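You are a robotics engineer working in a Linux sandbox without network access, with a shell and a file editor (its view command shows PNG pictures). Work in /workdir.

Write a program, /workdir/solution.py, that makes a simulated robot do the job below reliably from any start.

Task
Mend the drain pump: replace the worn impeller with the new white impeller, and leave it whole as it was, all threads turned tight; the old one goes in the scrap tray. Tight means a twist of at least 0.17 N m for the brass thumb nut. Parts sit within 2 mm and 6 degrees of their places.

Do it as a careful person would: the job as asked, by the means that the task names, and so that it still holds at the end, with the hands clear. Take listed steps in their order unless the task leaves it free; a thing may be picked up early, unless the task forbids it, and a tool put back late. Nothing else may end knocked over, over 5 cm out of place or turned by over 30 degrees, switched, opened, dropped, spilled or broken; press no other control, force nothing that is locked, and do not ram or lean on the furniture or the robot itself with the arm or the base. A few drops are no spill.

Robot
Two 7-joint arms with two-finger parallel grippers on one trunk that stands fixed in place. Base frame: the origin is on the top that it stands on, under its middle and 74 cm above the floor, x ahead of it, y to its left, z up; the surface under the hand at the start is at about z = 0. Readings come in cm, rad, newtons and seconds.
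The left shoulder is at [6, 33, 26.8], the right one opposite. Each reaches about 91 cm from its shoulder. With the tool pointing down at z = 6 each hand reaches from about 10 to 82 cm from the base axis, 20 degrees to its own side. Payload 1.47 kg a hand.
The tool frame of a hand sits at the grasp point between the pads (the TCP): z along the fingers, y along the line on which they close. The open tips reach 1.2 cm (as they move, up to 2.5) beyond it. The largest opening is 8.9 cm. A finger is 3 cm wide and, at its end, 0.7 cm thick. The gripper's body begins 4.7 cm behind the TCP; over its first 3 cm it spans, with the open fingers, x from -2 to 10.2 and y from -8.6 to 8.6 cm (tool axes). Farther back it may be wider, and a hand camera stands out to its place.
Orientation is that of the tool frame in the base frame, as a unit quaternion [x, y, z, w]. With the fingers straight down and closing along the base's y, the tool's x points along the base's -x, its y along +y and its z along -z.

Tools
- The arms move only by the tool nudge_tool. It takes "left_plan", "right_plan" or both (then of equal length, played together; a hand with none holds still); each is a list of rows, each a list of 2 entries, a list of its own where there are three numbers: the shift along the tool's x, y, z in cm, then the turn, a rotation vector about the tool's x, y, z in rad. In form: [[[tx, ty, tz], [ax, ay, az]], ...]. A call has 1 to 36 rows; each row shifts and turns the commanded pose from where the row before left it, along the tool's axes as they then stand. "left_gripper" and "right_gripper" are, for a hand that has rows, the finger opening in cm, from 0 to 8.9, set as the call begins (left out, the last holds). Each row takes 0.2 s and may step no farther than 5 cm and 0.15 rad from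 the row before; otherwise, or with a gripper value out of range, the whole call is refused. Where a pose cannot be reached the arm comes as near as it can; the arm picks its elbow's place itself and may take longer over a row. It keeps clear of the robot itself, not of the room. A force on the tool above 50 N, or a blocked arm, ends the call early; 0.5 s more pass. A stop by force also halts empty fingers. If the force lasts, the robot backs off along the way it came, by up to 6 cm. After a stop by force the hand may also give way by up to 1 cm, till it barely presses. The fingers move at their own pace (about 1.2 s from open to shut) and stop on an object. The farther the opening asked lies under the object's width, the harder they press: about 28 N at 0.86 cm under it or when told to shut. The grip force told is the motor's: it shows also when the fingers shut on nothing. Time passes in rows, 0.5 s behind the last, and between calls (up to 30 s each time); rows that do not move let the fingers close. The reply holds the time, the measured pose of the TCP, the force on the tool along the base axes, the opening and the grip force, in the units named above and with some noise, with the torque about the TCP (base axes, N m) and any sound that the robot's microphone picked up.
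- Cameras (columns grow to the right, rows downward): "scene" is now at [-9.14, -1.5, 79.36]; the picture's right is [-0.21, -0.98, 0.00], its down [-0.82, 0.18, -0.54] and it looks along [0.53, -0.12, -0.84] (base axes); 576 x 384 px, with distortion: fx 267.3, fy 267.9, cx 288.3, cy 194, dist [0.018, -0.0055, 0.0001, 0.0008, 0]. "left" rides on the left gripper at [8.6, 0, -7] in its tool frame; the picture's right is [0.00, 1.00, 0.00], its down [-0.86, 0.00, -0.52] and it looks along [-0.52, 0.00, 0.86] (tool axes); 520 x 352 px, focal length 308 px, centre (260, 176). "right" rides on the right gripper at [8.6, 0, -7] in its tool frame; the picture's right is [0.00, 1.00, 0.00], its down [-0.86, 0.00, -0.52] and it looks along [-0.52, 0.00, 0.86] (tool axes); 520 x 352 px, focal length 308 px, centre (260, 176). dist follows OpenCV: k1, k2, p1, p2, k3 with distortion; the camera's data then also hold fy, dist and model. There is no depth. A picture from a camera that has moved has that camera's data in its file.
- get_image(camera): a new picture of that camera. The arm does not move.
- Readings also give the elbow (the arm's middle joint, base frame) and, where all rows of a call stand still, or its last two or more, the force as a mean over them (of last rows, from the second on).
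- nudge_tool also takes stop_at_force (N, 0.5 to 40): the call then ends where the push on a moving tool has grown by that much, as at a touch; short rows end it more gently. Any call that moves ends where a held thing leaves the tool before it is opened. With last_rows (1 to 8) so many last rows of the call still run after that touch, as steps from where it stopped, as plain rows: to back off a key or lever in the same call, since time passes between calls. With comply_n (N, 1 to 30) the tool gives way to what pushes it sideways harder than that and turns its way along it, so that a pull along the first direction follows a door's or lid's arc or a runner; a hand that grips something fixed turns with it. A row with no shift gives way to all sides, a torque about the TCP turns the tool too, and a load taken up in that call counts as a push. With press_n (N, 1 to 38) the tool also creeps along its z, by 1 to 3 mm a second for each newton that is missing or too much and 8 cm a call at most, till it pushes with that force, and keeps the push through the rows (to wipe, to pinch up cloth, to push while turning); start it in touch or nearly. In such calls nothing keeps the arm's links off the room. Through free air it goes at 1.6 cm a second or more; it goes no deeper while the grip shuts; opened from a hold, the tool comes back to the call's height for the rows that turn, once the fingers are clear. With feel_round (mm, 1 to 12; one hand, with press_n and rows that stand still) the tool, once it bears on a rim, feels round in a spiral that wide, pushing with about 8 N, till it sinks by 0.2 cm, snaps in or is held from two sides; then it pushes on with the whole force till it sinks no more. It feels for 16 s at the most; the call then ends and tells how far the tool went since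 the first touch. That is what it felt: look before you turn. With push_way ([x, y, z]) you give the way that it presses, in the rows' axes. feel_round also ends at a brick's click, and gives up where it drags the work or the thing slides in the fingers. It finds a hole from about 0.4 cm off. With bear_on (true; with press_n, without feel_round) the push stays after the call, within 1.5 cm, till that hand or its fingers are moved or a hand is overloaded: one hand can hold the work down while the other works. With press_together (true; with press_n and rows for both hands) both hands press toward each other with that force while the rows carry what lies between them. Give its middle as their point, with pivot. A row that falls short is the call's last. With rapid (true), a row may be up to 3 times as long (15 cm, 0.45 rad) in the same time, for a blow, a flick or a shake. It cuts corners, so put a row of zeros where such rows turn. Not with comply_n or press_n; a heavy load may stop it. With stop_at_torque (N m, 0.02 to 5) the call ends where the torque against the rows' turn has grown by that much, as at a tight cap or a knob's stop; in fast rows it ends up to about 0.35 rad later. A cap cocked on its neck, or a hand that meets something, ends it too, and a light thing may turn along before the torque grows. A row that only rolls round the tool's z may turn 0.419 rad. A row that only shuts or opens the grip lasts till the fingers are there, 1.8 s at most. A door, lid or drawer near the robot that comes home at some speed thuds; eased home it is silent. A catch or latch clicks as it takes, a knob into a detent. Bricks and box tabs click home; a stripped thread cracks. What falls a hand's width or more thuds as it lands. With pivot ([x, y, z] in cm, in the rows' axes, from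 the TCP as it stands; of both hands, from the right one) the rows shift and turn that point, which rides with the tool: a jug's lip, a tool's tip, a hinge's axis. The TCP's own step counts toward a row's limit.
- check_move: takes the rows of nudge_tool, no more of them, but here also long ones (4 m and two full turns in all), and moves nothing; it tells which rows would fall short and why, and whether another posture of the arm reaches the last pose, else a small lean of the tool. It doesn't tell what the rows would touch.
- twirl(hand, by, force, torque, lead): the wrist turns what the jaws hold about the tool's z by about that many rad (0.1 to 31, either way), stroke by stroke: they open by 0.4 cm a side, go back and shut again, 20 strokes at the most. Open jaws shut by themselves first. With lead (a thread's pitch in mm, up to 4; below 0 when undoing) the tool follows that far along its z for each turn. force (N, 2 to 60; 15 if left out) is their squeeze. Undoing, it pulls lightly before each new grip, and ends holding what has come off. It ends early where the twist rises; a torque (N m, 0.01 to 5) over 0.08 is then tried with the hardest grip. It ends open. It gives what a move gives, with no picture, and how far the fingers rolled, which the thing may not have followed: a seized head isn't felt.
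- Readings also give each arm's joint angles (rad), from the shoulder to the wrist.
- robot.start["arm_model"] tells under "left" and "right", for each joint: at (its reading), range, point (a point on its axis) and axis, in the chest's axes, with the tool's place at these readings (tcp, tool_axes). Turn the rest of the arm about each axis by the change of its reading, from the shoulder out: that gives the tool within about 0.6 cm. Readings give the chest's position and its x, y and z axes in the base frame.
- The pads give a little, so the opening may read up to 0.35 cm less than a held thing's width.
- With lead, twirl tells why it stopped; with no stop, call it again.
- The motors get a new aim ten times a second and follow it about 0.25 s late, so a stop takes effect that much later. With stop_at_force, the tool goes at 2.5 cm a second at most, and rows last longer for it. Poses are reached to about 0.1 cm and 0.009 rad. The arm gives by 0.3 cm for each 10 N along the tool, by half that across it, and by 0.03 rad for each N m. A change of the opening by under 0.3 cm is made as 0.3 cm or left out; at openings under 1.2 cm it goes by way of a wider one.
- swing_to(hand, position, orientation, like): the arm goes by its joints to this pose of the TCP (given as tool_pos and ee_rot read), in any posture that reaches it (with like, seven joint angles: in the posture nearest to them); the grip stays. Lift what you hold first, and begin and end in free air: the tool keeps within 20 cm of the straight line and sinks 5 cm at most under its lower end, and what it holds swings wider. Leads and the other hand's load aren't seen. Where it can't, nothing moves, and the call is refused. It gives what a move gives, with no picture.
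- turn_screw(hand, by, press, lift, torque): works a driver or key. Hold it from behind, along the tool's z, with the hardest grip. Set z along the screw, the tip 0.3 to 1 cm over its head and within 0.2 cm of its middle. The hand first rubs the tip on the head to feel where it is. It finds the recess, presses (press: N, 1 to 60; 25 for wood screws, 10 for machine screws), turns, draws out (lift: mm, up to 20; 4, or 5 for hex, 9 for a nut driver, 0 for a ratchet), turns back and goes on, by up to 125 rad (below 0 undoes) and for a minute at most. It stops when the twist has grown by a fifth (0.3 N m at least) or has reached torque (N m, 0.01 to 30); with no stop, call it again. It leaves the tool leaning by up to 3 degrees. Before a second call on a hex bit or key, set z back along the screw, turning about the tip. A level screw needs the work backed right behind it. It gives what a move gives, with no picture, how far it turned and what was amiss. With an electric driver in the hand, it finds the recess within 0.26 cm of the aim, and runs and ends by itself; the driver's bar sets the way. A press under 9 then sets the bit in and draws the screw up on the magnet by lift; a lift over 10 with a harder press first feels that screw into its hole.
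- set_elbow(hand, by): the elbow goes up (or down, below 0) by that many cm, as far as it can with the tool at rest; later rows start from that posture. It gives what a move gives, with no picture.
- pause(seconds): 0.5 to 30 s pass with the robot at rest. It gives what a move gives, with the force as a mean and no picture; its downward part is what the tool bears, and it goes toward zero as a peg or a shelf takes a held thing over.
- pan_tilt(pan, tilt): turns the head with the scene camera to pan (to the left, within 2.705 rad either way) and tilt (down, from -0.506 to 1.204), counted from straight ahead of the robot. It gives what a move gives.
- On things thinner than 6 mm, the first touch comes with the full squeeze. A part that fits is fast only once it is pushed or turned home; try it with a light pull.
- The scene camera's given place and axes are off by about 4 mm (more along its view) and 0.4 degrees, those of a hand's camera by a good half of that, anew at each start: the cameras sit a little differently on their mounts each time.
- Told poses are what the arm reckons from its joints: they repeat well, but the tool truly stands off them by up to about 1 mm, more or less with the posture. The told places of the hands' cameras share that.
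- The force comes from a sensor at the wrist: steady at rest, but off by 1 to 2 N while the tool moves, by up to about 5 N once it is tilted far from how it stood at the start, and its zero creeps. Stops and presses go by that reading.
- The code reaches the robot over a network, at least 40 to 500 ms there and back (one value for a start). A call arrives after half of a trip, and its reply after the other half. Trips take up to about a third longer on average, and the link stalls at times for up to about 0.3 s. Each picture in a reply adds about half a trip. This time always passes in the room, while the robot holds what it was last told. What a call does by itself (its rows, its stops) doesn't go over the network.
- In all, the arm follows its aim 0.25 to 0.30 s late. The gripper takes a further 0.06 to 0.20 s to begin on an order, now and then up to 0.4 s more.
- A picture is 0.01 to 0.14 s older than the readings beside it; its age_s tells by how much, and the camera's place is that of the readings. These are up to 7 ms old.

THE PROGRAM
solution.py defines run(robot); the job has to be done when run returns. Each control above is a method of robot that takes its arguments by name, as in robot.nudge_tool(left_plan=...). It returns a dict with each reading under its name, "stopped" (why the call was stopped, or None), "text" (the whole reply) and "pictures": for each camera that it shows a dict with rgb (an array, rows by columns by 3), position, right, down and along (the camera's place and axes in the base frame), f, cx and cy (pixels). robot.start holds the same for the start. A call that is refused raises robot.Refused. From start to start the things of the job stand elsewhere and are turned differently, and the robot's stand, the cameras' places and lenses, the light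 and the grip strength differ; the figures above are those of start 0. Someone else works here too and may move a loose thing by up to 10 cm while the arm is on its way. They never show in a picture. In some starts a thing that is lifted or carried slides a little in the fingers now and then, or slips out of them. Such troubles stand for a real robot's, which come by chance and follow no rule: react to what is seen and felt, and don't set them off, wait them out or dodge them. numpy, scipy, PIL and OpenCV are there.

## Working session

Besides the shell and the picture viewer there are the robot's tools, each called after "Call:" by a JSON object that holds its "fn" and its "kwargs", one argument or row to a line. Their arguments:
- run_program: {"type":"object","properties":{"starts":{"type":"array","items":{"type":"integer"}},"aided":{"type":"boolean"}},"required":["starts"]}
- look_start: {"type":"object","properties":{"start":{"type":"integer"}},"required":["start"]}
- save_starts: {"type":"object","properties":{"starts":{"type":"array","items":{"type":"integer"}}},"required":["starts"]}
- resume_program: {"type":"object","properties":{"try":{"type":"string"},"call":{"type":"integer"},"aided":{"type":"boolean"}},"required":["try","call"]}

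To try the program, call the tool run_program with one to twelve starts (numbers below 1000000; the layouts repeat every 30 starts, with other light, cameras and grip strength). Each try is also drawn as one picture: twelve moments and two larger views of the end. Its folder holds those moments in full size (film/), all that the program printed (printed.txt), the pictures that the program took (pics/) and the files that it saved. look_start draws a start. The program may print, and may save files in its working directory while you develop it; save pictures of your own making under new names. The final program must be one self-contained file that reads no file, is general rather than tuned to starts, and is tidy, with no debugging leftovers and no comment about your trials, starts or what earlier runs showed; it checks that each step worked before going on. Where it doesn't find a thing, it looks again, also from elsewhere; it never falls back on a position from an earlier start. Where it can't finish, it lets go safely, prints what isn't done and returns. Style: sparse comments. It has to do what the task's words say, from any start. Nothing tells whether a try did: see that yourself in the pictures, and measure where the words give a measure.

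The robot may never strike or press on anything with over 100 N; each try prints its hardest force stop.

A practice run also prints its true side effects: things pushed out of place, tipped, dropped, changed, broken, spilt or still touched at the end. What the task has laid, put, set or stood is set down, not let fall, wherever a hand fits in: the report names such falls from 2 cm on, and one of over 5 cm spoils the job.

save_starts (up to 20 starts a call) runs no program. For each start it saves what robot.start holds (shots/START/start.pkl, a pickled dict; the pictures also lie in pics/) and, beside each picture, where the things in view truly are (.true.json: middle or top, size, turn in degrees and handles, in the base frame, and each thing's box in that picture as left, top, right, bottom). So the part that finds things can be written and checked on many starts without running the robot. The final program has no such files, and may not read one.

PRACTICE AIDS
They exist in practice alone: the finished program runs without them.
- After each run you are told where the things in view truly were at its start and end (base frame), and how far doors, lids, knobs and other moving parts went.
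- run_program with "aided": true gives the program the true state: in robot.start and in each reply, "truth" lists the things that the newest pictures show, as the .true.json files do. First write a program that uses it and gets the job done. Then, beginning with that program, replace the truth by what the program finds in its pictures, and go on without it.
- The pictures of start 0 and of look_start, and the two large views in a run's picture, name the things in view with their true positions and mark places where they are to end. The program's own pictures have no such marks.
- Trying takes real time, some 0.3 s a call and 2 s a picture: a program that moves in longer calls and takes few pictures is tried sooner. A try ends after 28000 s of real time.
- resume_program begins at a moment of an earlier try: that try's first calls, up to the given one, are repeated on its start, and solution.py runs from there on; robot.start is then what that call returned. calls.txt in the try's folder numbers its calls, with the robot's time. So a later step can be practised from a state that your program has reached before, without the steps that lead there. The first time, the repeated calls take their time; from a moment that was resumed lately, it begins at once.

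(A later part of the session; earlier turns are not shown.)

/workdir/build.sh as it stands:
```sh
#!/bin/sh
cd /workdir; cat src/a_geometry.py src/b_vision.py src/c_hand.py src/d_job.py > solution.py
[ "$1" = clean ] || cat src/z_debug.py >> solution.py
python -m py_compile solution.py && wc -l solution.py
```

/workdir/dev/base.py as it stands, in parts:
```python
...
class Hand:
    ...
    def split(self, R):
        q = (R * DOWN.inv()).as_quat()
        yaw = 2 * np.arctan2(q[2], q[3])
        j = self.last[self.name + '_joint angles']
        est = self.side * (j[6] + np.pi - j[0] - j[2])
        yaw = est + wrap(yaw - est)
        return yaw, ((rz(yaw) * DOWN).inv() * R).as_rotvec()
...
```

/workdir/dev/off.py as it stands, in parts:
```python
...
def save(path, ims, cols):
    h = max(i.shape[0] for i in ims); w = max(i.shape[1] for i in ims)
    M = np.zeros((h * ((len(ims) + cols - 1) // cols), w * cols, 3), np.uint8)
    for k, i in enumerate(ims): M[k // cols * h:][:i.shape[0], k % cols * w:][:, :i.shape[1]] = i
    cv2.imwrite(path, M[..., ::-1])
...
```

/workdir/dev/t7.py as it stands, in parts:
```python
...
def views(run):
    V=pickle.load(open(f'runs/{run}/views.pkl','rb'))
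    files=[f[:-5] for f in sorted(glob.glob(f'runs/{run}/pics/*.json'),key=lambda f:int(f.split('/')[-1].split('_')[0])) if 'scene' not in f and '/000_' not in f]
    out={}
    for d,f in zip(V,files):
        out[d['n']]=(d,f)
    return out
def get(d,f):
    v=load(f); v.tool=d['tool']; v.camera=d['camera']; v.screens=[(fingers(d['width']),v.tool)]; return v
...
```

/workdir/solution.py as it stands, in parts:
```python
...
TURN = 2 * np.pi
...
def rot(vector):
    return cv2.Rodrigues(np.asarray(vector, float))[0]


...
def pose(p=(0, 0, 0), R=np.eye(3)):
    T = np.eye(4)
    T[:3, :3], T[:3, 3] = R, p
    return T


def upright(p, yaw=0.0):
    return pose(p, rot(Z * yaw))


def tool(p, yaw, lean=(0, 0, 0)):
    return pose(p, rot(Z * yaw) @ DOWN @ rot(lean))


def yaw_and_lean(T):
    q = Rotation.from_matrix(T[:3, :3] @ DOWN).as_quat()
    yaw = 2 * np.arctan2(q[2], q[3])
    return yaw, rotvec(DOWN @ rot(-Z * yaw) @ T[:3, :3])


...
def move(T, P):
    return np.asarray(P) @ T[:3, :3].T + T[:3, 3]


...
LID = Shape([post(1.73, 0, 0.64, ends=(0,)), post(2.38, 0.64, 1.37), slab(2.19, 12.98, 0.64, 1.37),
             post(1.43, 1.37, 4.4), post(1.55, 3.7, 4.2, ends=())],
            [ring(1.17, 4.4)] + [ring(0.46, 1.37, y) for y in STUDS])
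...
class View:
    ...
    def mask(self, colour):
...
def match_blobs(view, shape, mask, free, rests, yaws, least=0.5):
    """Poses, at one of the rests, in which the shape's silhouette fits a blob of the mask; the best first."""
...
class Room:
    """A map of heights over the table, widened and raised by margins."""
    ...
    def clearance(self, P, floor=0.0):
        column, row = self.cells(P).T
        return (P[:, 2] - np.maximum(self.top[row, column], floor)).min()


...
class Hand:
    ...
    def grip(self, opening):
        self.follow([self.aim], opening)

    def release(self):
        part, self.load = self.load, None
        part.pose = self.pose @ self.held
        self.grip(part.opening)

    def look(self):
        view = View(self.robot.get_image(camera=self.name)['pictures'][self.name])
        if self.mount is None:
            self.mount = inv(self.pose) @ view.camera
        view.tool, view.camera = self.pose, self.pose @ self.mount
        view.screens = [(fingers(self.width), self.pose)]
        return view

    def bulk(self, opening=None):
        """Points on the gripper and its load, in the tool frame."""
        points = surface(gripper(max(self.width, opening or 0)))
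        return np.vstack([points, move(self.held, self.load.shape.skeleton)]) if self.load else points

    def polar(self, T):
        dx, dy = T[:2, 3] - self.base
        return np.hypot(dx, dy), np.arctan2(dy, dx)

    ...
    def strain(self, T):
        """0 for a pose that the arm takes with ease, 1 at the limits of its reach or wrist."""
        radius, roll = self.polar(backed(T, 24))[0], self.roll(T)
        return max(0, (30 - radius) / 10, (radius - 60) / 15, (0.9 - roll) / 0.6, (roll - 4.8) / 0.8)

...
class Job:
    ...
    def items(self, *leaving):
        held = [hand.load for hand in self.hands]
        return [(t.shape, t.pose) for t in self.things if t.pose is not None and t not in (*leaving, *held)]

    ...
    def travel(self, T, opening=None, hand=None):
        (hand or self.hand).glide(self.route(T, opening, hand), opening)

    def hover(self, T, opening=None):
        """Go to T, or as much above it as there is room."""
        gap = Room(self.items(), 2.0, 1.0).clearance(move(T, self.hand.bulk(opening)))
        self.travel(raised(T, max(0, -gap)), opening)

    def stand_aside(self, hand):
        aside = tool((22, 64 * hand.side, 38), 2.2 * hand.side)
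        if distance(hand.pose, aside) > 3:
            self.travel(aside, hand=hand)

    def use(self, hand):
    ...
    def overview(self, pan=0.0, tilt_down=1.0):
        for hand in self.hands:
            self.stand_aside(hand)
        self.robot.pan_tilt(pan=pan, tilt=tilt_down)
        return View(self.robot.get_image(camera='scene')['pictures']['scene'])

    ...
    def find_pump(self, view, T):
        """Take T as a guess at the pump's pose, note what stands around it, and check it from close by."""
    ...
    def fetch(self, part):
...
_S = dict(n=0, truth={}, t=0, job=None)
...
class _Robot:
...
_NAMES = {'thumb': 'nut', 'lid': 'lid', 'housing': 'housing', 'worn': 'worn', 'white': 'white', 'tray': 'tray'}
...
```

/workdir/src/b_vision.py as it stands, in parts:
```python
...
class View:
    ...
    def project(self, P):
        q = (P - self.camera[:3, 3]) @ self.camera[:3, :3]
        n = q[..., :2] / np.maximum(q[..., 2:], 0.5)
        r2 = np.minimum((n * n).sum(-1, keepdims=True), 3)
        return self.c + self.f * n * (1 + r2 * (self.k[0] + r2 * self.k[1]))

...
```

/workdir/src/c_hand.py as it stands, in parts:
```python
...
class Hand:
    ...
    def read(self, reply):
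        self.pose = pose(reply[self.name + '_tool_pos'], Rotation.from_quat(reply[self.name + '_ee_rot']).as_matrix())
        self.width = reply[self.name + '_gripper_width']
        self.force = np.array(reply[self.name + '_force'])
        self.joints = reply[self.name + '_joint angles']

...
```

View /workdir/v/a.png

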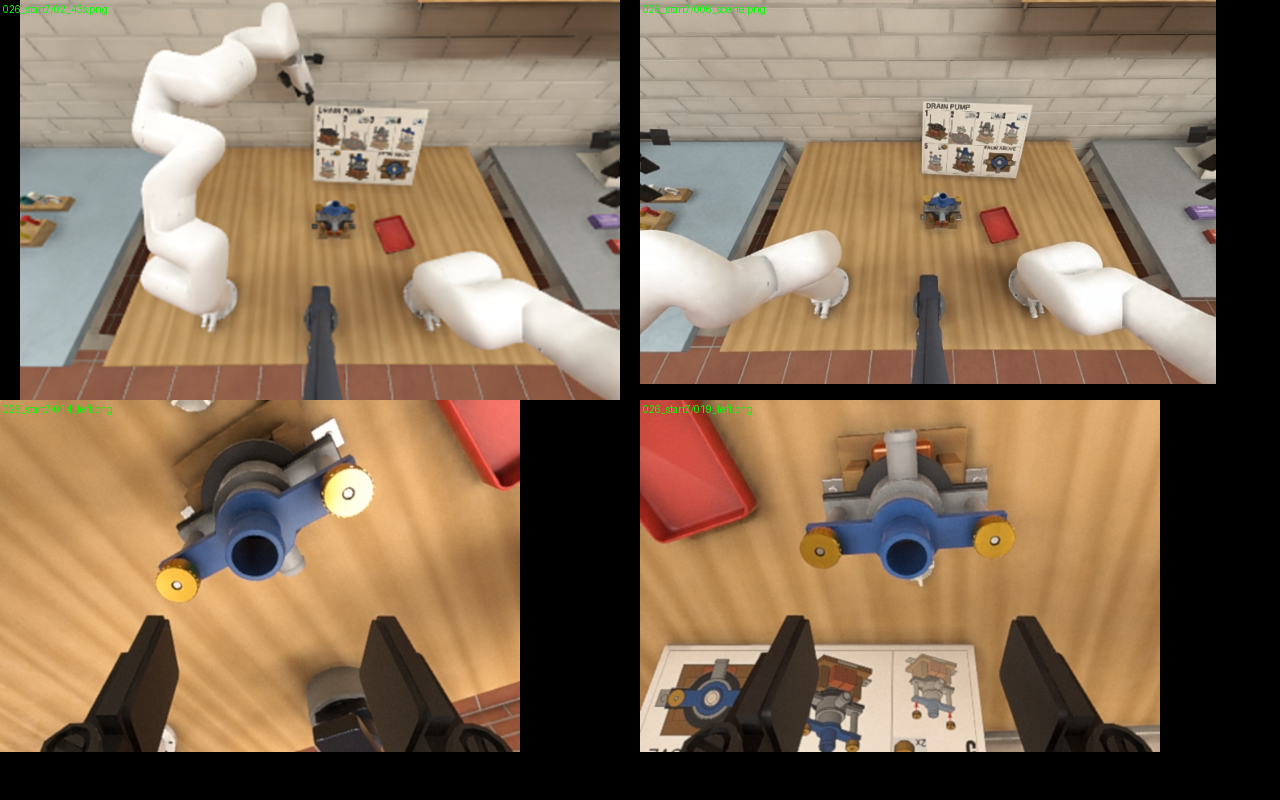

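```bash
cd /workdir; mkdir -p old; cp -r src old/src_026; cat > dev/collect.py <<'E'

def run(robot):
    import io, contextlib
    buf = io.StringIO()
    try:
        with contextlib.redirect_stdout(buf): collect(_Robot(robot))
    except Exception:
        buf.write(_tb.format_exc()); print(_tb.format_exc()[-900:])
    open('trace.txt', 'w').write(buf.getvalue()); _pickle.dump(_V, open('views.pkl', 'wb'))

def collect(robot):
    job = Job(robot); _S['job'] = job
    rng = np.random.default_rng(int(abs(sum(robot.start['left_joint angles'])) * 1000))
    view = job.table = job.overview()
    lids = match_blobs(view, LID, view.mask('blue'), np.ones(view.size, bool), [job.lid.seat], np.arange(8) * np.pi / 8, 0.35)
    job.find_pump(view, lids[0][1] @ inv(job.lid.seat))
    job.hover(tool(job.plate.pose[:3, 3] + [4, 0, 28], 0.0), 7.0); job.hand.look()
    def truth(name, others):
        key = next(v for k, v in _NAMES.items() if k in name)
        c = [t for t in _S['truth'] if key in t['name'] and 'centre' in t and all(norm(np.array(t['centre'][:2]) - o[:2, 3]) > 0.8 for o in others)]
        return c[0] if c else None
    t = truth('white', [])
    if t: job.new.pose = upright([*t['centre'][:2], 0], np.radians(t['yaw']))
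    for part in (*job.nuts, job.lid, job.housing, job.worn, job.new):
        try:
            if part.pose is None: continue
            job.fetch(part); hand = job.hand
            pump = job.plate.pose[:3, 3]
            over = rng.random() < (0.7 if part in (job.worn, job.new) else 0.25)
            for _ in range(200):
                a = rng.random() * TURN; r = rng.random() * 4 if over else rng.uniform(7, 17)
                lean = rng.normal(size=2) * (0.05 if over else 0.45)
                p = pump + [r * np.cos(a), r * np.sin(a), rng.uniform(19, 21) if over else rng.uniform(12, 20)]
                T = tool(p, yaw_and_lean(hand.aim)[0] + rng.normal() * 0.5, [*lean, 0])
                if hand.strain(T) < 0.3 and norm(lean) < 0.8 and Room(job.items(), 2, 1).clearance(move(T, hand.bulk(8))) > 0: break
            job.travel(T); hand.release(); hand.grip(8); robot.pause(seconds=3)
        except (Mishap, Stuck) as e:
            print('TROUBLE', e)
            if part.seated: return
            job.hand.load = None
        last, part.pose, part.seated = part.pose, None, False
        others = [n.pose for n in job.nuts if n.pose is not None and part in job.nuts]
        job.hand.look(); t = truth(part.name, others)
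        job.overview(); t = truth(part.name, others) or t
        p = np.array(t['centre']) if t else last[:3, 3]
        print('DROP', part.name, t and (t['centre'], t['yaw'], t['tilt']))
        if not (0 < p[0] < pump[0] + 40 and abs(p[1]) < 55): continue
        hand = min(job.hands, key=lambda h: abs(h.polar(pose(p))[0] - 42) + 100 * (h.side * p[1] < -15) + 15 * (h is not job.hand)); job.use(hand)
        radius, bearing = hand.polar(pose(p + [*rng.normal(size=2) * 1.0, 0]))
        q = hand.base + np.clip(radius, 28, 62) * np.array([np.cos(bearing), np.sin(bearing)]); q[0] = min(q[0], pump[0] + 28)
        for roll in (1.0, 2.9, 4.8):
            job.hover(tool([*q, 15], bearing + hand.side * roll), 7.0); hand.look(); _V[-1]['study'] = part.name
            t = truth(part.name, others) or t
        if t:
            R = rot(X * np.radians(t['tilt'])); part.pose = pose(t['centre'], rot(Z * np.radians(t['yaw'] + 90)) @ R) @ pose(-Z * part.shape.height / 2)
    job.stand_aside(job.hand)
E
./build.sh; cat dev/collect.py >> solution.py; grep -n -B8 'did not meet' runs/026_start2/trace.txt | cut -c1-330 | head -12; grep -h -A7 'come off' runs/026_start{0,3,6,10}/trace.txt | grep -E 'refine|twirl' | cut -c1-150 | head -24
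```

```text
1298 solution.py
287-== set_down worn impeller
288-#150 nudge r n5  t614 p[26.49, -41.67, 4.14] y3.49 l[0.0, 0.01] F[0.1, 0.1, 0.4] w4.21 g26.9 j7 -0.312 
289-#151 get_image {'camera': 'right'}
290-     refine 0.60 [26.46, -41.66, 0.75] yaw -69.8 tilt 5.7 moved [-0.0, 0.0, 0.0]
291-     refine 0.60 [26.46, -41.66, 0.78] yaw -69.7 tilt 4.4 moved [-0.0, 0.0, 0.03]
292-     refine 0.57 [26.46, -41.65, 0.72] yaw -69.9 tilt 7.7 moved [0.0, 0.01, 0.12]
293-   held [-0.05, -0.01, 3.39] [0.075, 0.071, 1.573] [26.46, -41.66, 0.75] yaw -69.8 tilt 5.7 [([26.5, -41.6, 2.1], -160.0, 0, [0.9, 3.2])]
294-#152 nudge r n10 {'stop_at_force': 4} t616 p[26.52, -41.66, 3.62] y3.49 l[0.0, 0.0] F[0.0, 0.1, 0.3] w4.21 g27.1 j7 -0.311 stopped in row 5 (right hand): the force on the tool changed by as much as was asked; the commanded pose now lies on the row's line, as far along as the tool got
295:!! set_down: the worn impeller did not meet the surface where it should [([26.5, -41.6, 1.6], -160.0, 0, [0.4, 2.7])]
296:Trying again: the worn impeller did not meet the surface where it should.
#29 twirl r n0 {'by': -31, 'force': 25, 'lead': -1} t231 p[36.91, -4.58, 16.86] y0.17 l[0.0, -0.01] F[0.2, 0.1, -1.0] w2.48 g27.3 j7 -2.588 fingers ro
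     refine 0.74 [36.73, -4.62, 15.56] yaw 0.3 tilt 0.0 moved [-0.05, -0.01, -0.0]
     refine 0.79 [36.8, -4.61, 15.49] yaw 0.3 tilt 0.3 moved [0.02, 0.0, -0.07]
     refine 0.78 [36.8, -4.61, 15.49] yaw 0.4 tilt 0.4 moved [0.02, 0.0, -0.08]
#53 twirl r n0 {'by': -31, 'force': 25, 'lead': -1} t453 p[36.76, -15.36, 16.84] y0.25 l[0.0, -0.01] F[0.0, 0.3, -0.7] w2.4 g28.0 j7 -2.819 fingers ro
     refine 0.13 [36.81, -15.41, 15.58] yaw 0.3 tilt 0.0 moved [-0.02, -0.0, -0.0]
     refine 0.80 [36.87, -15.4, 15.34] yaw 0.3 tilt 0.2 moved [0.04, 0.01, -0.24]
     refine 0.42 [36.87, -15.38, 15.91] yaw -0.6 tilt 22.1 moved [0.12, 0.04, -0.35]
#28 twirl l n0 {'by': -31, 'force': 25, 'lead': -1} t223 p[36.8, 10.41, 16.55] y-0.98 l[0.0, 0.01] F[-0.1, 0.2, -0.2] w2.41 g28.1 j7 2.67 fingers roll
     refine 0.76 [36.85, 10.37, 15.64] yaw -0.4 tilt 0.0 moved [0.04, -0.05, 0.0]
     refine 0.76 [36.86, 10.35, 15.63] yaw -0.4 tilt 0.5 moved [0.05, -0.07, -0.01]
     refine 0.76 [36.87, 10.35, 15.62] yaw -0.4 tilt 0.5 moved [0.06, -0.07, -0.01]
#52 twirl l n0 {'by': -31, 'force': 25, 'lead': -1} t432 p[36.76, -0.41, 16.66] y-1.32 l[-0.0, -0.0] F[-0.1, -0.4, 0.0] w2.41 g28.0 j7 2.66 fingers ro
     refine 0.81 [36.74, -0.54, 15.63] yaw -0.4 tilt 0.0 moved [0.03, -0.08, 0.0]
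     refine 0.83 [36.73, -0.52, 15.66] yaw -0.4 tilt 0.1 moved [0.03, -0.06, 0.04]
     refine 0.83 [36.73, -0.51, 15.66] yaw -0.4 tilt 0.1 moved [0.03, -0.06, 0.0]
#28 twirl l n0 {'by': -31, 'force': 25, 'lead': -1} t236 p[26.84, 0.32, 16.73] y-0.78 l[0.0, -0.0] F[-0.2, -0.2, -0.6] w2.4 g27.6 j7 3.004 fingers rol
     refine 0.78 [26.79, 0.31, 15.64] yaw -0.1 tilt 0.0 moved [0.02, -0.03, 0.0]
     refine 0.79 [26.82, 0.28, 15.6] yaw -0.1 tilt 0.0 moved [0.04, -0.06, -0.04]
     refine 0.79 [26.82, 0.28, 15.6] yaw 0.0 tilt 0.0 moved [0.05, -0.06, -0.04]
#56 twirl l n0 {'by': -31, 'force': 25, 'lead': -1} t481 p[26.84, -10.39, 16.86] y4.60 l[-0.0, -0.0] F[0.0, 0.1, -0.6] w2.44 g28.2 j7 2.62 fingers rol
     refine 0.78 [26.82, -10.43, 15.59] yaw -0.1 tilt 0.1 moved [0.0, 0.04, -0.0]
     refine 0.82 [26.81, -10.51, 15.54] yaw -0.1 tilt 1.0 moved [-0.0, -0.03, -0.06]
     refine 0.82 [26.81, -10.51, 15.54] yaw -0.1 tilt 1.0 moved [-0.0, -0.03, -0.02]
```

Call:
{"fn": "run_program", "kwargs": {
  "starts": [14,16,17,19,20,21,23,24,25,26,28,29],
  "aided": true
}}

```text
start 14: the program ran to its end; ended at 775 s after 168 calls; force stops 0; side effects: dp nut1 on the floor; dp worn was dropped, not set down; picture: runs/027_start14/film.png
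truly, at the start (base frame, cm): white impeller middle [24.4, 18.6, 1.2], turned -100.0 degrees; pump housing middle [35.3, 0.0, 9.4], turned -90.0 degrees; inlet lid middle [36.8, 0.0, 13.6], turned -90.0 degrees; brass thumb nut middle [36.8, 5.4, 13.5], turned -90.0 degrees; brass thumb nut middle [36.8, -5.4, 13.5], turned -90.0 degrees; scrap tray inside top [32.4, -23.4, 0.3], turned -122.0 degrees; scrap tray middle [32.4, -23.4, 1.4], turned -122.0 degrees; leaflet middle [60.3, -9.3, 13.3], turned -87.0 degrees
truly, at the end (base frame, cm):

start 16: the program ran to its end; ended at 775 s after 162 calls; force stops 0; side effects: dp worn was dropped, not set down; picture: runs/027_start16/film.png
truly, at the start (base frame, cm): white impeller middle [41.3, 17.8, 1.2], turned 157.0 degrees; pump housing middle [35.3, 5.0, 9.4], turned -90.0 degrees; inlet lid middle [36.8, 5.0, 13.6], turned -90.0 degrees; brass thumb nut middle [36.8, 10.4, 13.5], turned -90.0 degrees; brass thumb nut middle [36.8, -0.4, 13.5], turned -90.0 degrees; scrap tray inside top [28.1, -25.6, 0.3], turned -126.0 degrees; leaflet middle [57.5, -6.9, 13.3], turned -95.0 degrees; scrap tray middle [28.1, -25.6, 1.4], turned -126.0 degrees
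truly, at the end (base frame, cm):

start 17: the program ran to its end; ended at 756 s after 170 calls; force stops 0; side effects: dp worn was dropped, not set down; picture: runs/027_start17/film.png
truly, at the start (base frame, cm): white impeller middle [26.7, 4.6, 1.2], turned -110.0 degrees; pump housing middle [35.3, -5.0, 9.4], turned -90.0 degrees; inlet lid middle [36.8, -5.0, 13.6], turned -90.0 degrees; brass thumb nut middle [36.8, 0.4, 13.5], turned -90.0 degrees; brass thumb nut middle [36.8, -10.4, 13.5], turned -90.0 degrees; scrap tray inside top [32.0, -29.3, 0.3], turned -109.0 degrees; scrap tray middle [32.0, -29.3, 1.4], turned -109.0 degrees; leaflet middle [57.9, -10.6, 13.3], turned -97.0 degrees
truly, at the end (base frame, cm):

start 19: the program ran to its end; ended at 814 s after 171 calls; force stops 0; side effects: dp worn was dropped, not set down; picture: runs/027_start19/film.png
truly, at the start (base frame, cm): white impeller middle [22.8, 12.8, 1.2], turned 178.0 degrees; pump housing middle [30.3, -10.0, 9.4], turned -90.0 degrees; inlet lid middle [31.8, -10.0, 13.6], turned -90.0 degrees; brass thumb nut middle [31.8, -4.6, 13.5], turned -90.0 degrees; brass thumb nut middle [31.8, -15.4, 13.5], turned -90.0 degrees; worn impeller middle [31.8, -10.0, 8.0], turned -90.0 degrees; scrap tray inside top [33.8, -47.1, 0.3], turned -91.0 degrees; leaflet middle [49.6, 0.9, 13.3], turned -80.0 degrees; scrap tray middle [33.8, -47.1, 1.4], turned -91.0 degrees
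truly, at the end (base frame, cm): white impeller middle [28.5, 6.1, 1.2], turned 153.0 degrees; pump housing middle [23.2, -22.9, 2.6], turned -123.0 degrees; inlet lid middle [16.1, 0.5, 2.2], turned -78.0 degrees; brass thumb nut middle [36.0, -22.6, 1.3], turned 3.0 degrees; worn impeller middle [32.8, -36.1, 1.3], turned -170.0 degrees; scrap tray inside top [33.8, -47.3, 0.3], turned -91.0 degrees; scrap tray middle [33.8, -47.3, 1.4], turned -91.0 degrees

start 20: the program ran to its end; ended at 698 s after 169 calls; force stops 0; side effects: dp worn was dropped, not set down; picture: runs/027_start20/film.png
truly, at the start (base frame, cm): white impeller middle [35.1, 24.9, 1.2], turned 17.0 degrees; pump housing middle [30.3, -5.0, 9.4], turned -90.0 degrees; inlet lid middle [31.8, -5.0, 13.6], turned -90.0 degrees; brass thumb nut middle [31.8, 0.4, 13.5], turned -90.0 degrees; brass thumb nut middle [31.8, -10.4, 13.5], turned -90.0 degrees; scrap tray inside top [24.4, -43.3, 0.3], turned -77.0 degrees; leaflet middle [52.7, -11.3, 13.3], turned -94.0 degrees
truly, at the end (base frame, cm): white impeller middle [14.7, -2.0, 1.3], turned -98.0 degrees; pump housing middle [24.7, 10.5, 2.6], turned -75.0 degrees; inlet lid middle [6.6, -4.8, 2.2], turned -122.0 degrees; brass thumb nut middle [12.5, 0.2, 1.2], turned -174.0 degrees; brass thumb nut middle [24.2, -17.1, 0.8], turned -46.0 degrees; worn impeller middle [40.7, -0.7, 1.2], turned -170.0 degrees; scrap tray inside top [24.4, -43.3, 0.3], turned -77.0 degrees; scrap tray middle [24.4, -43.3, 1.4], turned -77.0 degrees

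start 21: the program ran to its end; ended at 724 s after 169 calls; force stops 0; side effects: dp worn was dropped, not set down; picture: runs/027_start21/film.png
truly, at the start (base frame, cm): white impeller middle [47.4, 29.8, 1.2], turned -45.0 degrees; pump housing middle [30.3, 5.0, 9.4], turned -90.0 degrees; inlet lid middle [31.8, 5.0, 13.6], turned -90.0 degrees; brass thumb nut middle [31.8, 10.4, 13.5], turned -90.0 degrees; brass thumb nut middle [31.8, -0.4, 13.5], turned -90.0 degrees; scrap tray inside top [22.2, -25.6, 0.3], turned -71.0 degrees; leaflet middle [54.2, -3.1, 13.3], turned -82.0 degrees
truly, at the end (base frame, cm): white impeller middle [33.4, 3.9, 8.8], turned -50.0 degrees; pump housing middle [21.0, 5.3, 2.6], turned -113.0 degrees; inlet lid middle [26.9, -6.4, 2.1], turned -117.0 degrees; brass thumb nut middle [18.9, -15.6, 0.8], turned 39.0 degrees; brass thumb nut middle [18.7, -11.6, 0.8], turned -137.0 degrees; worn impeller middle [39.3, 2.8, 1.2], turned -104.0 degrees; scrap tray inside top [22.2, -25.6, 0.3], turned -71.0 degrees

start 23: the program ran to its end; ended at 766 s after 170 calls; force stops 0; side effects: dp nut1 on the floor; dp worn was dropped, not set down; picture: runs/027_start23/film.png
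truly, at the start (base frame, cm): white impeller middle [38.5, 22.7, 1.2], turned -29.0 degrees; pump housing middle [30.3, 10.0, 9.4], turned -90.0 degrees; inlet lid middle [31.8, 10.0, 13.6], turned -90.0 degrees; brass thumb nut middle [31.8, 15.4, 13.5], turned -90.0 degrees; brass thumb nut middle [31.8, 4.6, 13.5], turned -90.0 degrees; scrap tray inside top [35.4, -26.1, 0.3], turned -61.0 degrees; leaflet middle [59.7, 1.8, 13.3], turned -95.0 degrees
truly, at the end (base frame, cm):

start 24: the program ran to its end; ended at 613 s after 117 calls; force stops 0; side effects: none; picture: runs/027_start24/film.png
truly, at the start (base frame, cm): white impeller middle [19.8, 5.7, 1.2], turned 42.0 degrees; pump housing middle [30.3, 0.0, 9.4], turned -90.0 degrees; inlet lid middle [31.8, 0.0, 13.6], turned -90.0 degrees; brass thumb nut middle [31.8, 5.4, 13.5], turned -90.0 degrees; brass thumb nut middle [31.8, -5.4, 13.5], turned -90.0 degrees; scrap tray inside top [29.4, -30.3, 0.3], turned -103.0 degrees; leaflet middle [54.9, -10.8, 13.3], turned -103.0 degrees; scrap tray middle [29.4, -30.3, 1.4], turned -103.0 degrees
truly, at the end (base frame, cm):

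start 25: the program ran to its end; ended at 764 s after 103 calls; force stops 0; side effects: none; picture: runs/027_start25/film.png
truly, at the start (base frame, cm): white impeller middle [35.8, 24.2, 1.2], turned 99.0 degrees; pump housing middle [35.3, 10.0, 9.4], turned -90.0 degrees; inlet lid middle [36.8, 10.0, 13.6], turned -90.0 degrees; brass thumb nut middle [36.8, 15.4, 13.5], turned -90.0 degrees; brass thumb nut middle [36.8, 4.6, 13.5], turned -90.0 degrees; scrap tray inside top [33.1, -5.2, 0.3], turned -93.0 degrees; leaflet middle [63.9, 9.1, 13.3], turned -99.0 degrees; scrap tray middle [33.1, -5.2, 1.4], turned -93.0 degrees
truly, at the end (base frame, cm): pump housing middle [35.4, 10.1, 9.4], turned -90.0 degrees; inlet lid middle [13.6, 22.4, 2.2], turned -147.0 degrees; brass thumb nut middle [10.8, 27.0, 1.2], turned -82.0 degrees; brass thumb nut middle [25.7, 11.2, 1.3], turned -26.0 degrees; scrap tray inside top [33.1, -5.2, 0.3], turned -93.0 degrees; scrap tray middle [33.1, -5.2, 1.4], turned -93.0 degrees; leaflet middle [63.9, 9.1, 13.3], turned -99.0 degrees

start 26: the program ran to its end; ended at 814 s after 165 calls; force stops 0; side effects: dp worn was dropped, not set down; picture: runs/027_start26/film.png
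truly, at the start (base frame, cm): white impeller middle [37.5, 9.5, 1.2], turned 152.0 degrees; pump housing middle [35.3, -5.0, 9.4], turned -90.0 degrees; inlet lid middle [36.8, -5.0, 13.6], turned -90.0 degrees; brass thumb nut middle [36.8, 0.4, 13.5], turned -90.0 degrees; brass thumb nut middle [36.8, -10.4, 13.5], turned -90.0 degrees; scrap tray inside top [45.9, -31.0, 0.3], turned -101.0 degrees; scrap tray middle [45.9, -31.0, 1.4], turned -101.0 degrees; leaflet middle [61.5, 7.4, 13.3], turned -78.0 degrees
truly, at the end (base frame, cm): white impeller middle [32.5, 9.0, 1.2], turned 154.0 degrees; pump housing middle [42.6, 5.1, 4.2], turned -35.0 degrees; inlet lid middle [49.6, -4.6, 2.2], turned -75.0 degrees; brass thumb nut middle [41.7, -22.9, 0.8], turned 168.0 degrees; brass thumb nut middle [47.0, -17.2, 0.8], turned -96.0 degrees; worn impeller middle [22.9, 14.5, 1.2], turned -127.0 degrees; scrap tray inside top [45.9, -31.0, 0.3], turned -101.0 degrees

start 28: the program ran to its end; ended at 560 s after 93 calls; force stops 0; side effects: none; picture: runs/027_start28/film.png
truly, at the start (base frame, cm): white impeller middle [41.3, 28.4, 1.2], turned 103.0 degrees; pump housing middle [35.3, -5.0, 9.4], turned -90.0 degrees; inlet lid middle [36.8, -5.0, 13.6], turned -90.0 degrees; brass thumb nut middle [36.8, 0.4, 13.5], turned -90.0 degrees; brass thumb nut middle [36.8, -10.4, 13.5], turned -90.0 degrees; scrap tray inside top [24.1, -36.3, 0.3], turned -120.0 degrees; leaflet middle [59.1, -11.9, 13.3], turned -92.0 degrees; scrap tray middle [24.1, -36.3, 1.4], turned -120.0 degrees
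truly, at the end (base frame, cm): white impeller middle [41.3, 28.4, 1.2], turned 103.0 degrees; pump housing middle [35.3, -5.0, 9.4], turned -90.0 degrees; inlet lid middle [23.5, 0.5, 2.2], turned -139.0 degrees; brass thumb nut middle [21.4, -5.5, 0.8], turned -64.0 degrees; brass thumb nut middle [23.5, 0.6, 4.8], turned -27.0 degrees; scrap tray inside top [24.1, -36.3, 0.3], turned -120.0 degrees; leaflet middle [59.1, -11.9, 13.3], turned -92.0 degrees; scrap tray middle [24.1, -36.3, 1.4], turned -120.0 degrees

start 29: the program ran to its end; ended at 668 s after 120 calls; force stops 0; side effects: none; picture: runs/027_start29/film.png
truly, at the start (base frame, cm): white impeller middle [21.0, 17.1, 1.2], turned 95.0 degrees; pump housing middle [35.3, 0.0, 9.4], turned -90.0 degrees; inlet lid middle [36.8, 0.0, 13.6], turned -90.0 degrees; brass thumb nut middle [36.8, 5.4, 13.5], turned -90.0 degrees; brass thumb nut middle [36.8, -5.4, 13.5], turned -90.0 degrees; scrap tray inside top [42.8, -38.8, 0.3], turned -50.0 degrees; leaflet middle [57.9, 10.8, 13.3], turned -95.0 degrees
truly, at the end (base frame, cm): white impeller middle [21.0, 17.1, 1.2], turned 95.0 degrees; pump housing middle [34.8, -5.1, 10.9], turned -93.0 degrees; inlet lid middle [26.5, 13.8, 2.2], turned -130.0 degrees; brass thumb nut middle [42.4, 22.9, 0.8], turned 45.0 degrees; brass thumb nut middle [34.3, 25.2, 1.3], turned 115.0 degrees; worn impeller middle [36.8, 0.0, 8.0], turned -90.0 degrees; scrap tray inside top [42.8, -38.8, 0.3], turned -50.0 degrees; leaflet middle [58.1, 10.7, 13.3], turned -95.0 degrees; scrap tray middle [42.8, -38.8, 1.4], turned -50.0 degrees
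Traceback (most recent call last):
  File "solution.py", line 1304, in run
    with contextlib.redirect_stdout(buf): collect(_Robot(robot))
                                          ~~~~~~~^^^^^^^^^^^^^^^
  File "solution.py", line 1350, in collect
    job.hover(tool([*q, 15], bearing + hand.side * roll), 7.0); hand.look(); _V[-1]['study'] = part.name
    ~~~~~~~~~^^^^^^^^^^^^^^^^^^^^^^^^^^^^^^^^^^^^^^^^^^^^^^^^^
  File "solution.py", line 769, in hover
    self.travel(raised(T, max(0, -gap)), opening)
    ~~~~~~~~~~~^^^^^^^^^^^^^^^^^^^^^^^^^^^^^^^^^^
  File "solution.py", line 764, in travel
    (hand or self.hand).glide(self.route(T, opening, hand), opening)
    ~~~~~~~~~~~~~~~~~~~~~~~~~^^^^^^^^^^^^^^^^^^^^^^^^^^^^^^^^^^^^^^^
  File "solution.py", line 596, in glide
    raise Mishap(f'the {self.name} arm did not get to its goal')
<run_path>.Mishap: the left arm did not get to its goal
```

```bash
cd /workdir; grep -E '^(DROP|TROUBLE)' runs/027_*/trace.txt | sed 's/runs.027_start//; s/.trace.txt:/ /' | sort -k3,4 -s | cut -c1-110
```

```text
14 DROP first thumb nut ([-87.5, -61.3, -72.7], 173.0, 90)
16 DROP first thumb nut ([49.9, 24.1, 0.8], -75.0, 180)
17 DROP first thumb nut None
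19 DROP first thumb nut ([38.4, -12.0, 0.8], -155.0, 180)
20 DROP first thumb nut ([12.6, 0.2, 1.3], -174.0, 90)
21 DROP first thumb nut ([19.0, -15.5, 0.8], 40.0, 180)
23 DROP first thumb nut None
24 DROP first thumb nut None
25 DROP first thumb nut ([10.8, 27.0, 1.2], -82.0, 90)
26 DROP first thumb nut ([41.7, -22.9, 0.8], 168.0, 180)
28 DROP first thumb nut ([21.4, -5.5, 0.8], -64.0, 180)
29 DROP first thumb nut ([42.4, 22.9, 0.8], 45.0, 180)
21 DROP housing ([21.0, 5.3, 2.6], -113.0, 0)
19 DROP housing ([23.2, -22.9, 2.6], -124.0, 0)
20 DROP housing ([24.7, 10.5, 2.6], -75.0, 0)
29 DROP housing ([38.1, -0.4, 11.8], -148.0, 54)
26 DROP housing ([42.5, 5.4, 4.2], -36.0, 90)
23 DROP housing ([45.2, 1.7, 2.6], -94.0, 0)
14 DROP housing None
16 DROP housing None
17 DROP housing None
24 DROP housing None
25 DROP lid ([13.6, 22.4, 2.2], -147.0, 0)
19 DROP lid ([16.1, 0.5, 2.2], -78.0, 0)
28 DROP lid ([23.5, 0.5, 2.2], -139.0, 0)
17 DROP lid ([26.5, -4.1, 2.2], -56.0, 0)
29 DROP lid ([26.5, 13.8, 2.2], -130.0, 0)
21 DROP lid ([26.9, -6.4, 2.1], -117.0, 107)
23 DROP lid ([31.3, 21.5, 2.3], -59.0, 5)
26 DROP lid ([49.4, -4.0, 2.2], -60.0, 0)
20 DROP lid ([6.6, -4.8, 2.2], -122.0, 0)
14 DROP lid None
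16 DROP lid None
24 DROP lid None
14 DROP second thumb nut None
16 DROP second thumb nut None
17 DROP second thumb nut None
19 DROP second thumb nut ([30.8, -22.8, 1.3], -178.0, 90)
20 DROP second thumb nut ([24.2, -17.1, 0.8], -46.0, 180)
21 DROP second thumb nut ([18.7, -11.6, 0.8], -137.0, 0)
23 DROP second thumb nut None
24 DROP second thumb nut None
25 DROP second thumb nut ([36.8, 10.1, 16.2], 156.0, 42)
26 DROP second thumb nut ([47.0, -17.2, 0.8], -96.0, 180)
28 DROP second thumb nut ([36.8, -4.9, 16.2], 20.0, 43)
29 DROP second thumb nut ([34.3, 25.2, 1.3], 115.0, 90)
25 TROUBLE the housing cannot be made out on its seat
28 TROUBLE the housing cannot be made out on its seat
19 TROUBLE the white impeller slipped out of the fingers
26 TROUBLE the white impeller slipped out of the fingers
24 TROUBLE the worn impeller cannot be made out on its seat
14 DROP white impeller None
16 DROP white impeller None
17 DROP white impeller None
19 DROP white impeller ([28.5, 6.1, 1.2], 153.0, 0)
20 DROP white impeller ([14.7, -2.0, 1.3], -98.0, 144)
21 DROP white impeller ([33.4, 3.9, 8.8], -50.0, 30)
23 DROP white impeller None
26 DROP white impeller ([32.5, 9.0, 1.2], 154.0, 0)
14 DROP worn impeller None
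16 DROP worn impeller None
17 DROP worn impeller None
19 DROP worn impeller ([32.8, -36.1, 1.3], -170.0, 144)
20 DROP worn impeller ([40.7, -0.7, 1.2], -170.0, 0)
21 DROP worn impeller ([39.3, 2.8, 1.2], -104.0, 0)
23 DROP worn impeller None
26 DROP worn impeller ([22.9, 14.5, 1.2], -127.0, 0)
```

```bash
cd /workdir; cat > dev/data.py <<'E'
exec(open('/workdir/dev/t7.py').read().split("if __name__")[0])
def samples(prefix='027'):
    out=[]
    for run in sorted(glob.glob(f'runs/{prefix}_*')):
        run=run[5:]; W=list(views(run).values()); i=0
        while i<len(W):
            if W[i][0].get('study') and i+2<len(W):
                name=W[i][0]['study']; key={'nut':'thumb','lid':'lid','housing':'housing'}.get(name.split()[-1],name.split()[0])
                others=[T for n,T in W[i][0]['things'].items() if 'nut' in n and 'nut' in name and T is not None]
                tr=[t for d,f in W[i:i+3] for t in d['truth'] if key in t['name'] and 'centre' in t and all(norm(np.array(t['centre'][:2])-o[:2,3])>1.5 for o in others)]
                out.append((run,name,W[i:i+3],tr[-1] if tr else None)); i+=3
            else: i+=1
    return out
E
cat > dev/t12.py <<'E'
exec(open('/workdir/dev/data.py').read())
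S=samples(); print(len(S))
ims=[]
for run,name,W,tr in S:
    if sys.argv[1] not in name: continue
    col={'worn impeller':'brown','white impeller':'pale','housing':'pale','lid':'blue'}.get(name,'brass')
    d,f=W[1]; v=get(d,f); m=v.mask(col)
    im=cv2.resize(np.ascontiguousarray(v.rgb),None,fx=.6,fy=.6); cv2.putText(im,f"{run[9:]} {tr and tr['tilt']}",(3,14),0,0.5,(0,255,0))
    ims+= [im, cv2.resize(np.repeat((m*255).astype(np.uint8)[...,None],3,2),None,fx=.6,fy=.6,interpolation=cv2.INTER_AREA)]
save('v/a.png',ims[:24],6)
E
python dev/t12.py impeller
```

```text
60
```

View /workdir/v/a.png

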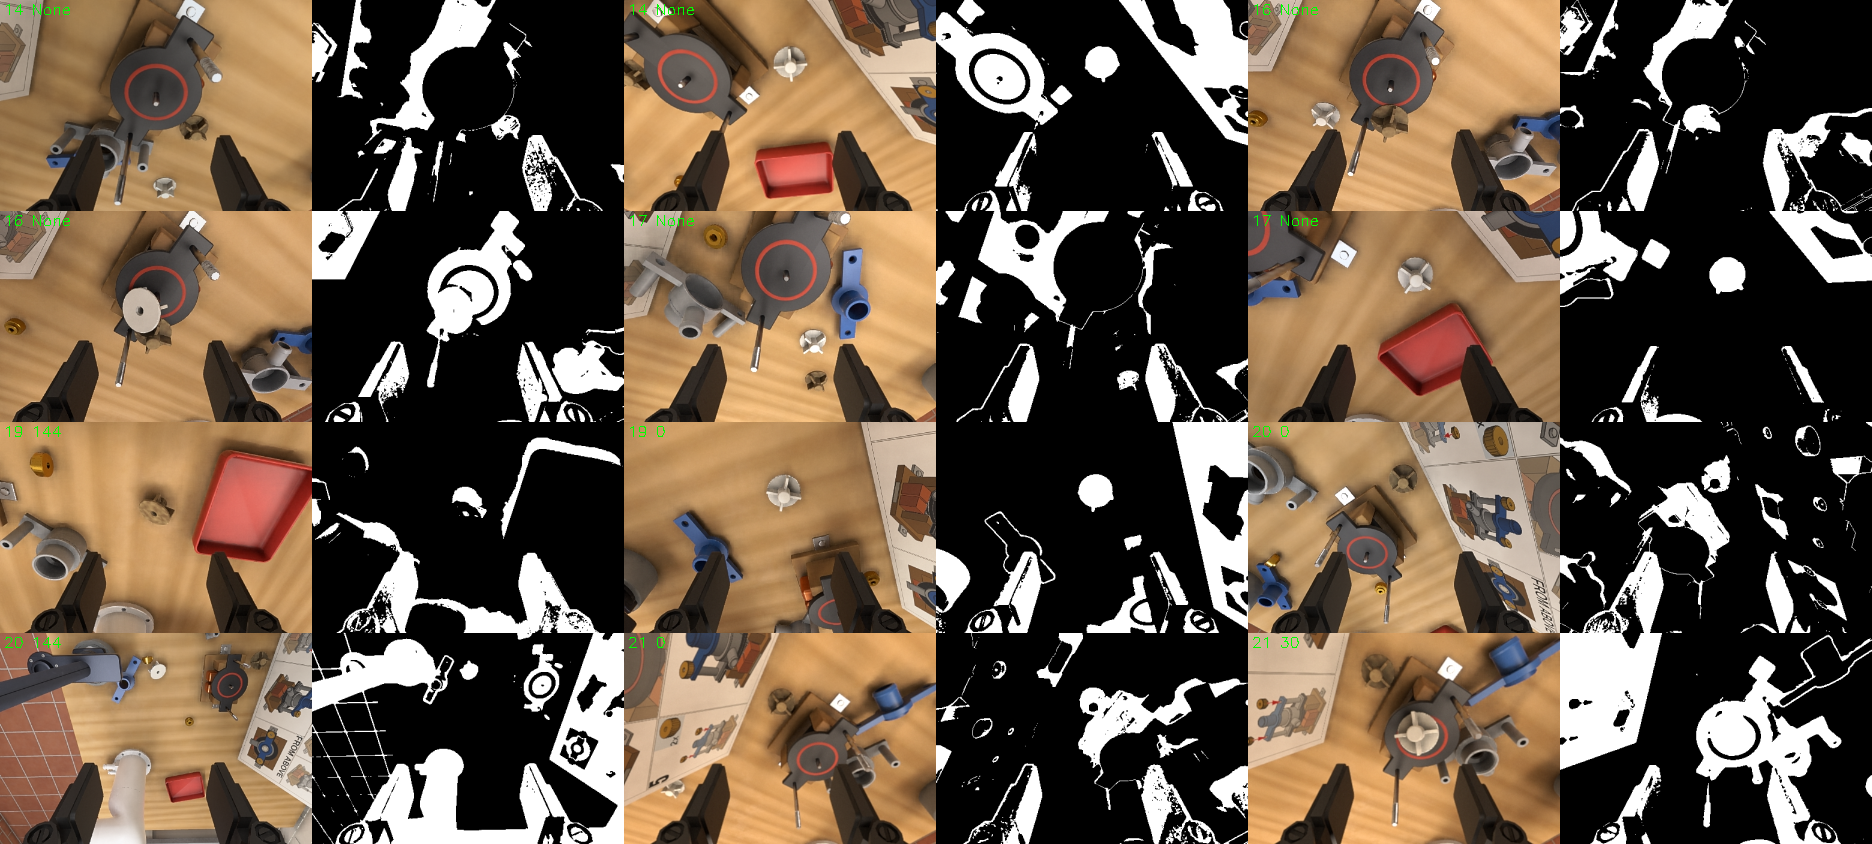

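```bash
cd /workdir; cat > dev/t13.py <<'E'
exec(open('/workdir/dev/data.py').read())
S=samples(); ims=[]
for run,name,W,tr in S:
    if 'worn' not in name or not tr: continue
    for d,f in W[:2]:
        v=get(d,f); c=tuple(map(float,v.project(np.array(tr['centre']))))
        crop=lambda a: cv2.resize(cv2.getRectSubPix(np.ascontiguousarray(a),(110,110),c),None,fx=2,fy=2,interpolation=cv2.INTER_NEAREST)
        g=lambda a,lo,hi: np.repeat(np.clip((a-lo)/(hi-lo)*255,0,255).astype(np.uint8)[...,None],3,2)
        r,b,l=v.chroma
        ims+=[crop(v.rgb),crop(g(r,-.2,.2)),crop(g(b,-.3,.3)),crop(g(l,-1.2,.2))]
save('v/a.png',ims,8)
E
python dev/t13.py
```

```text
(no output)
```

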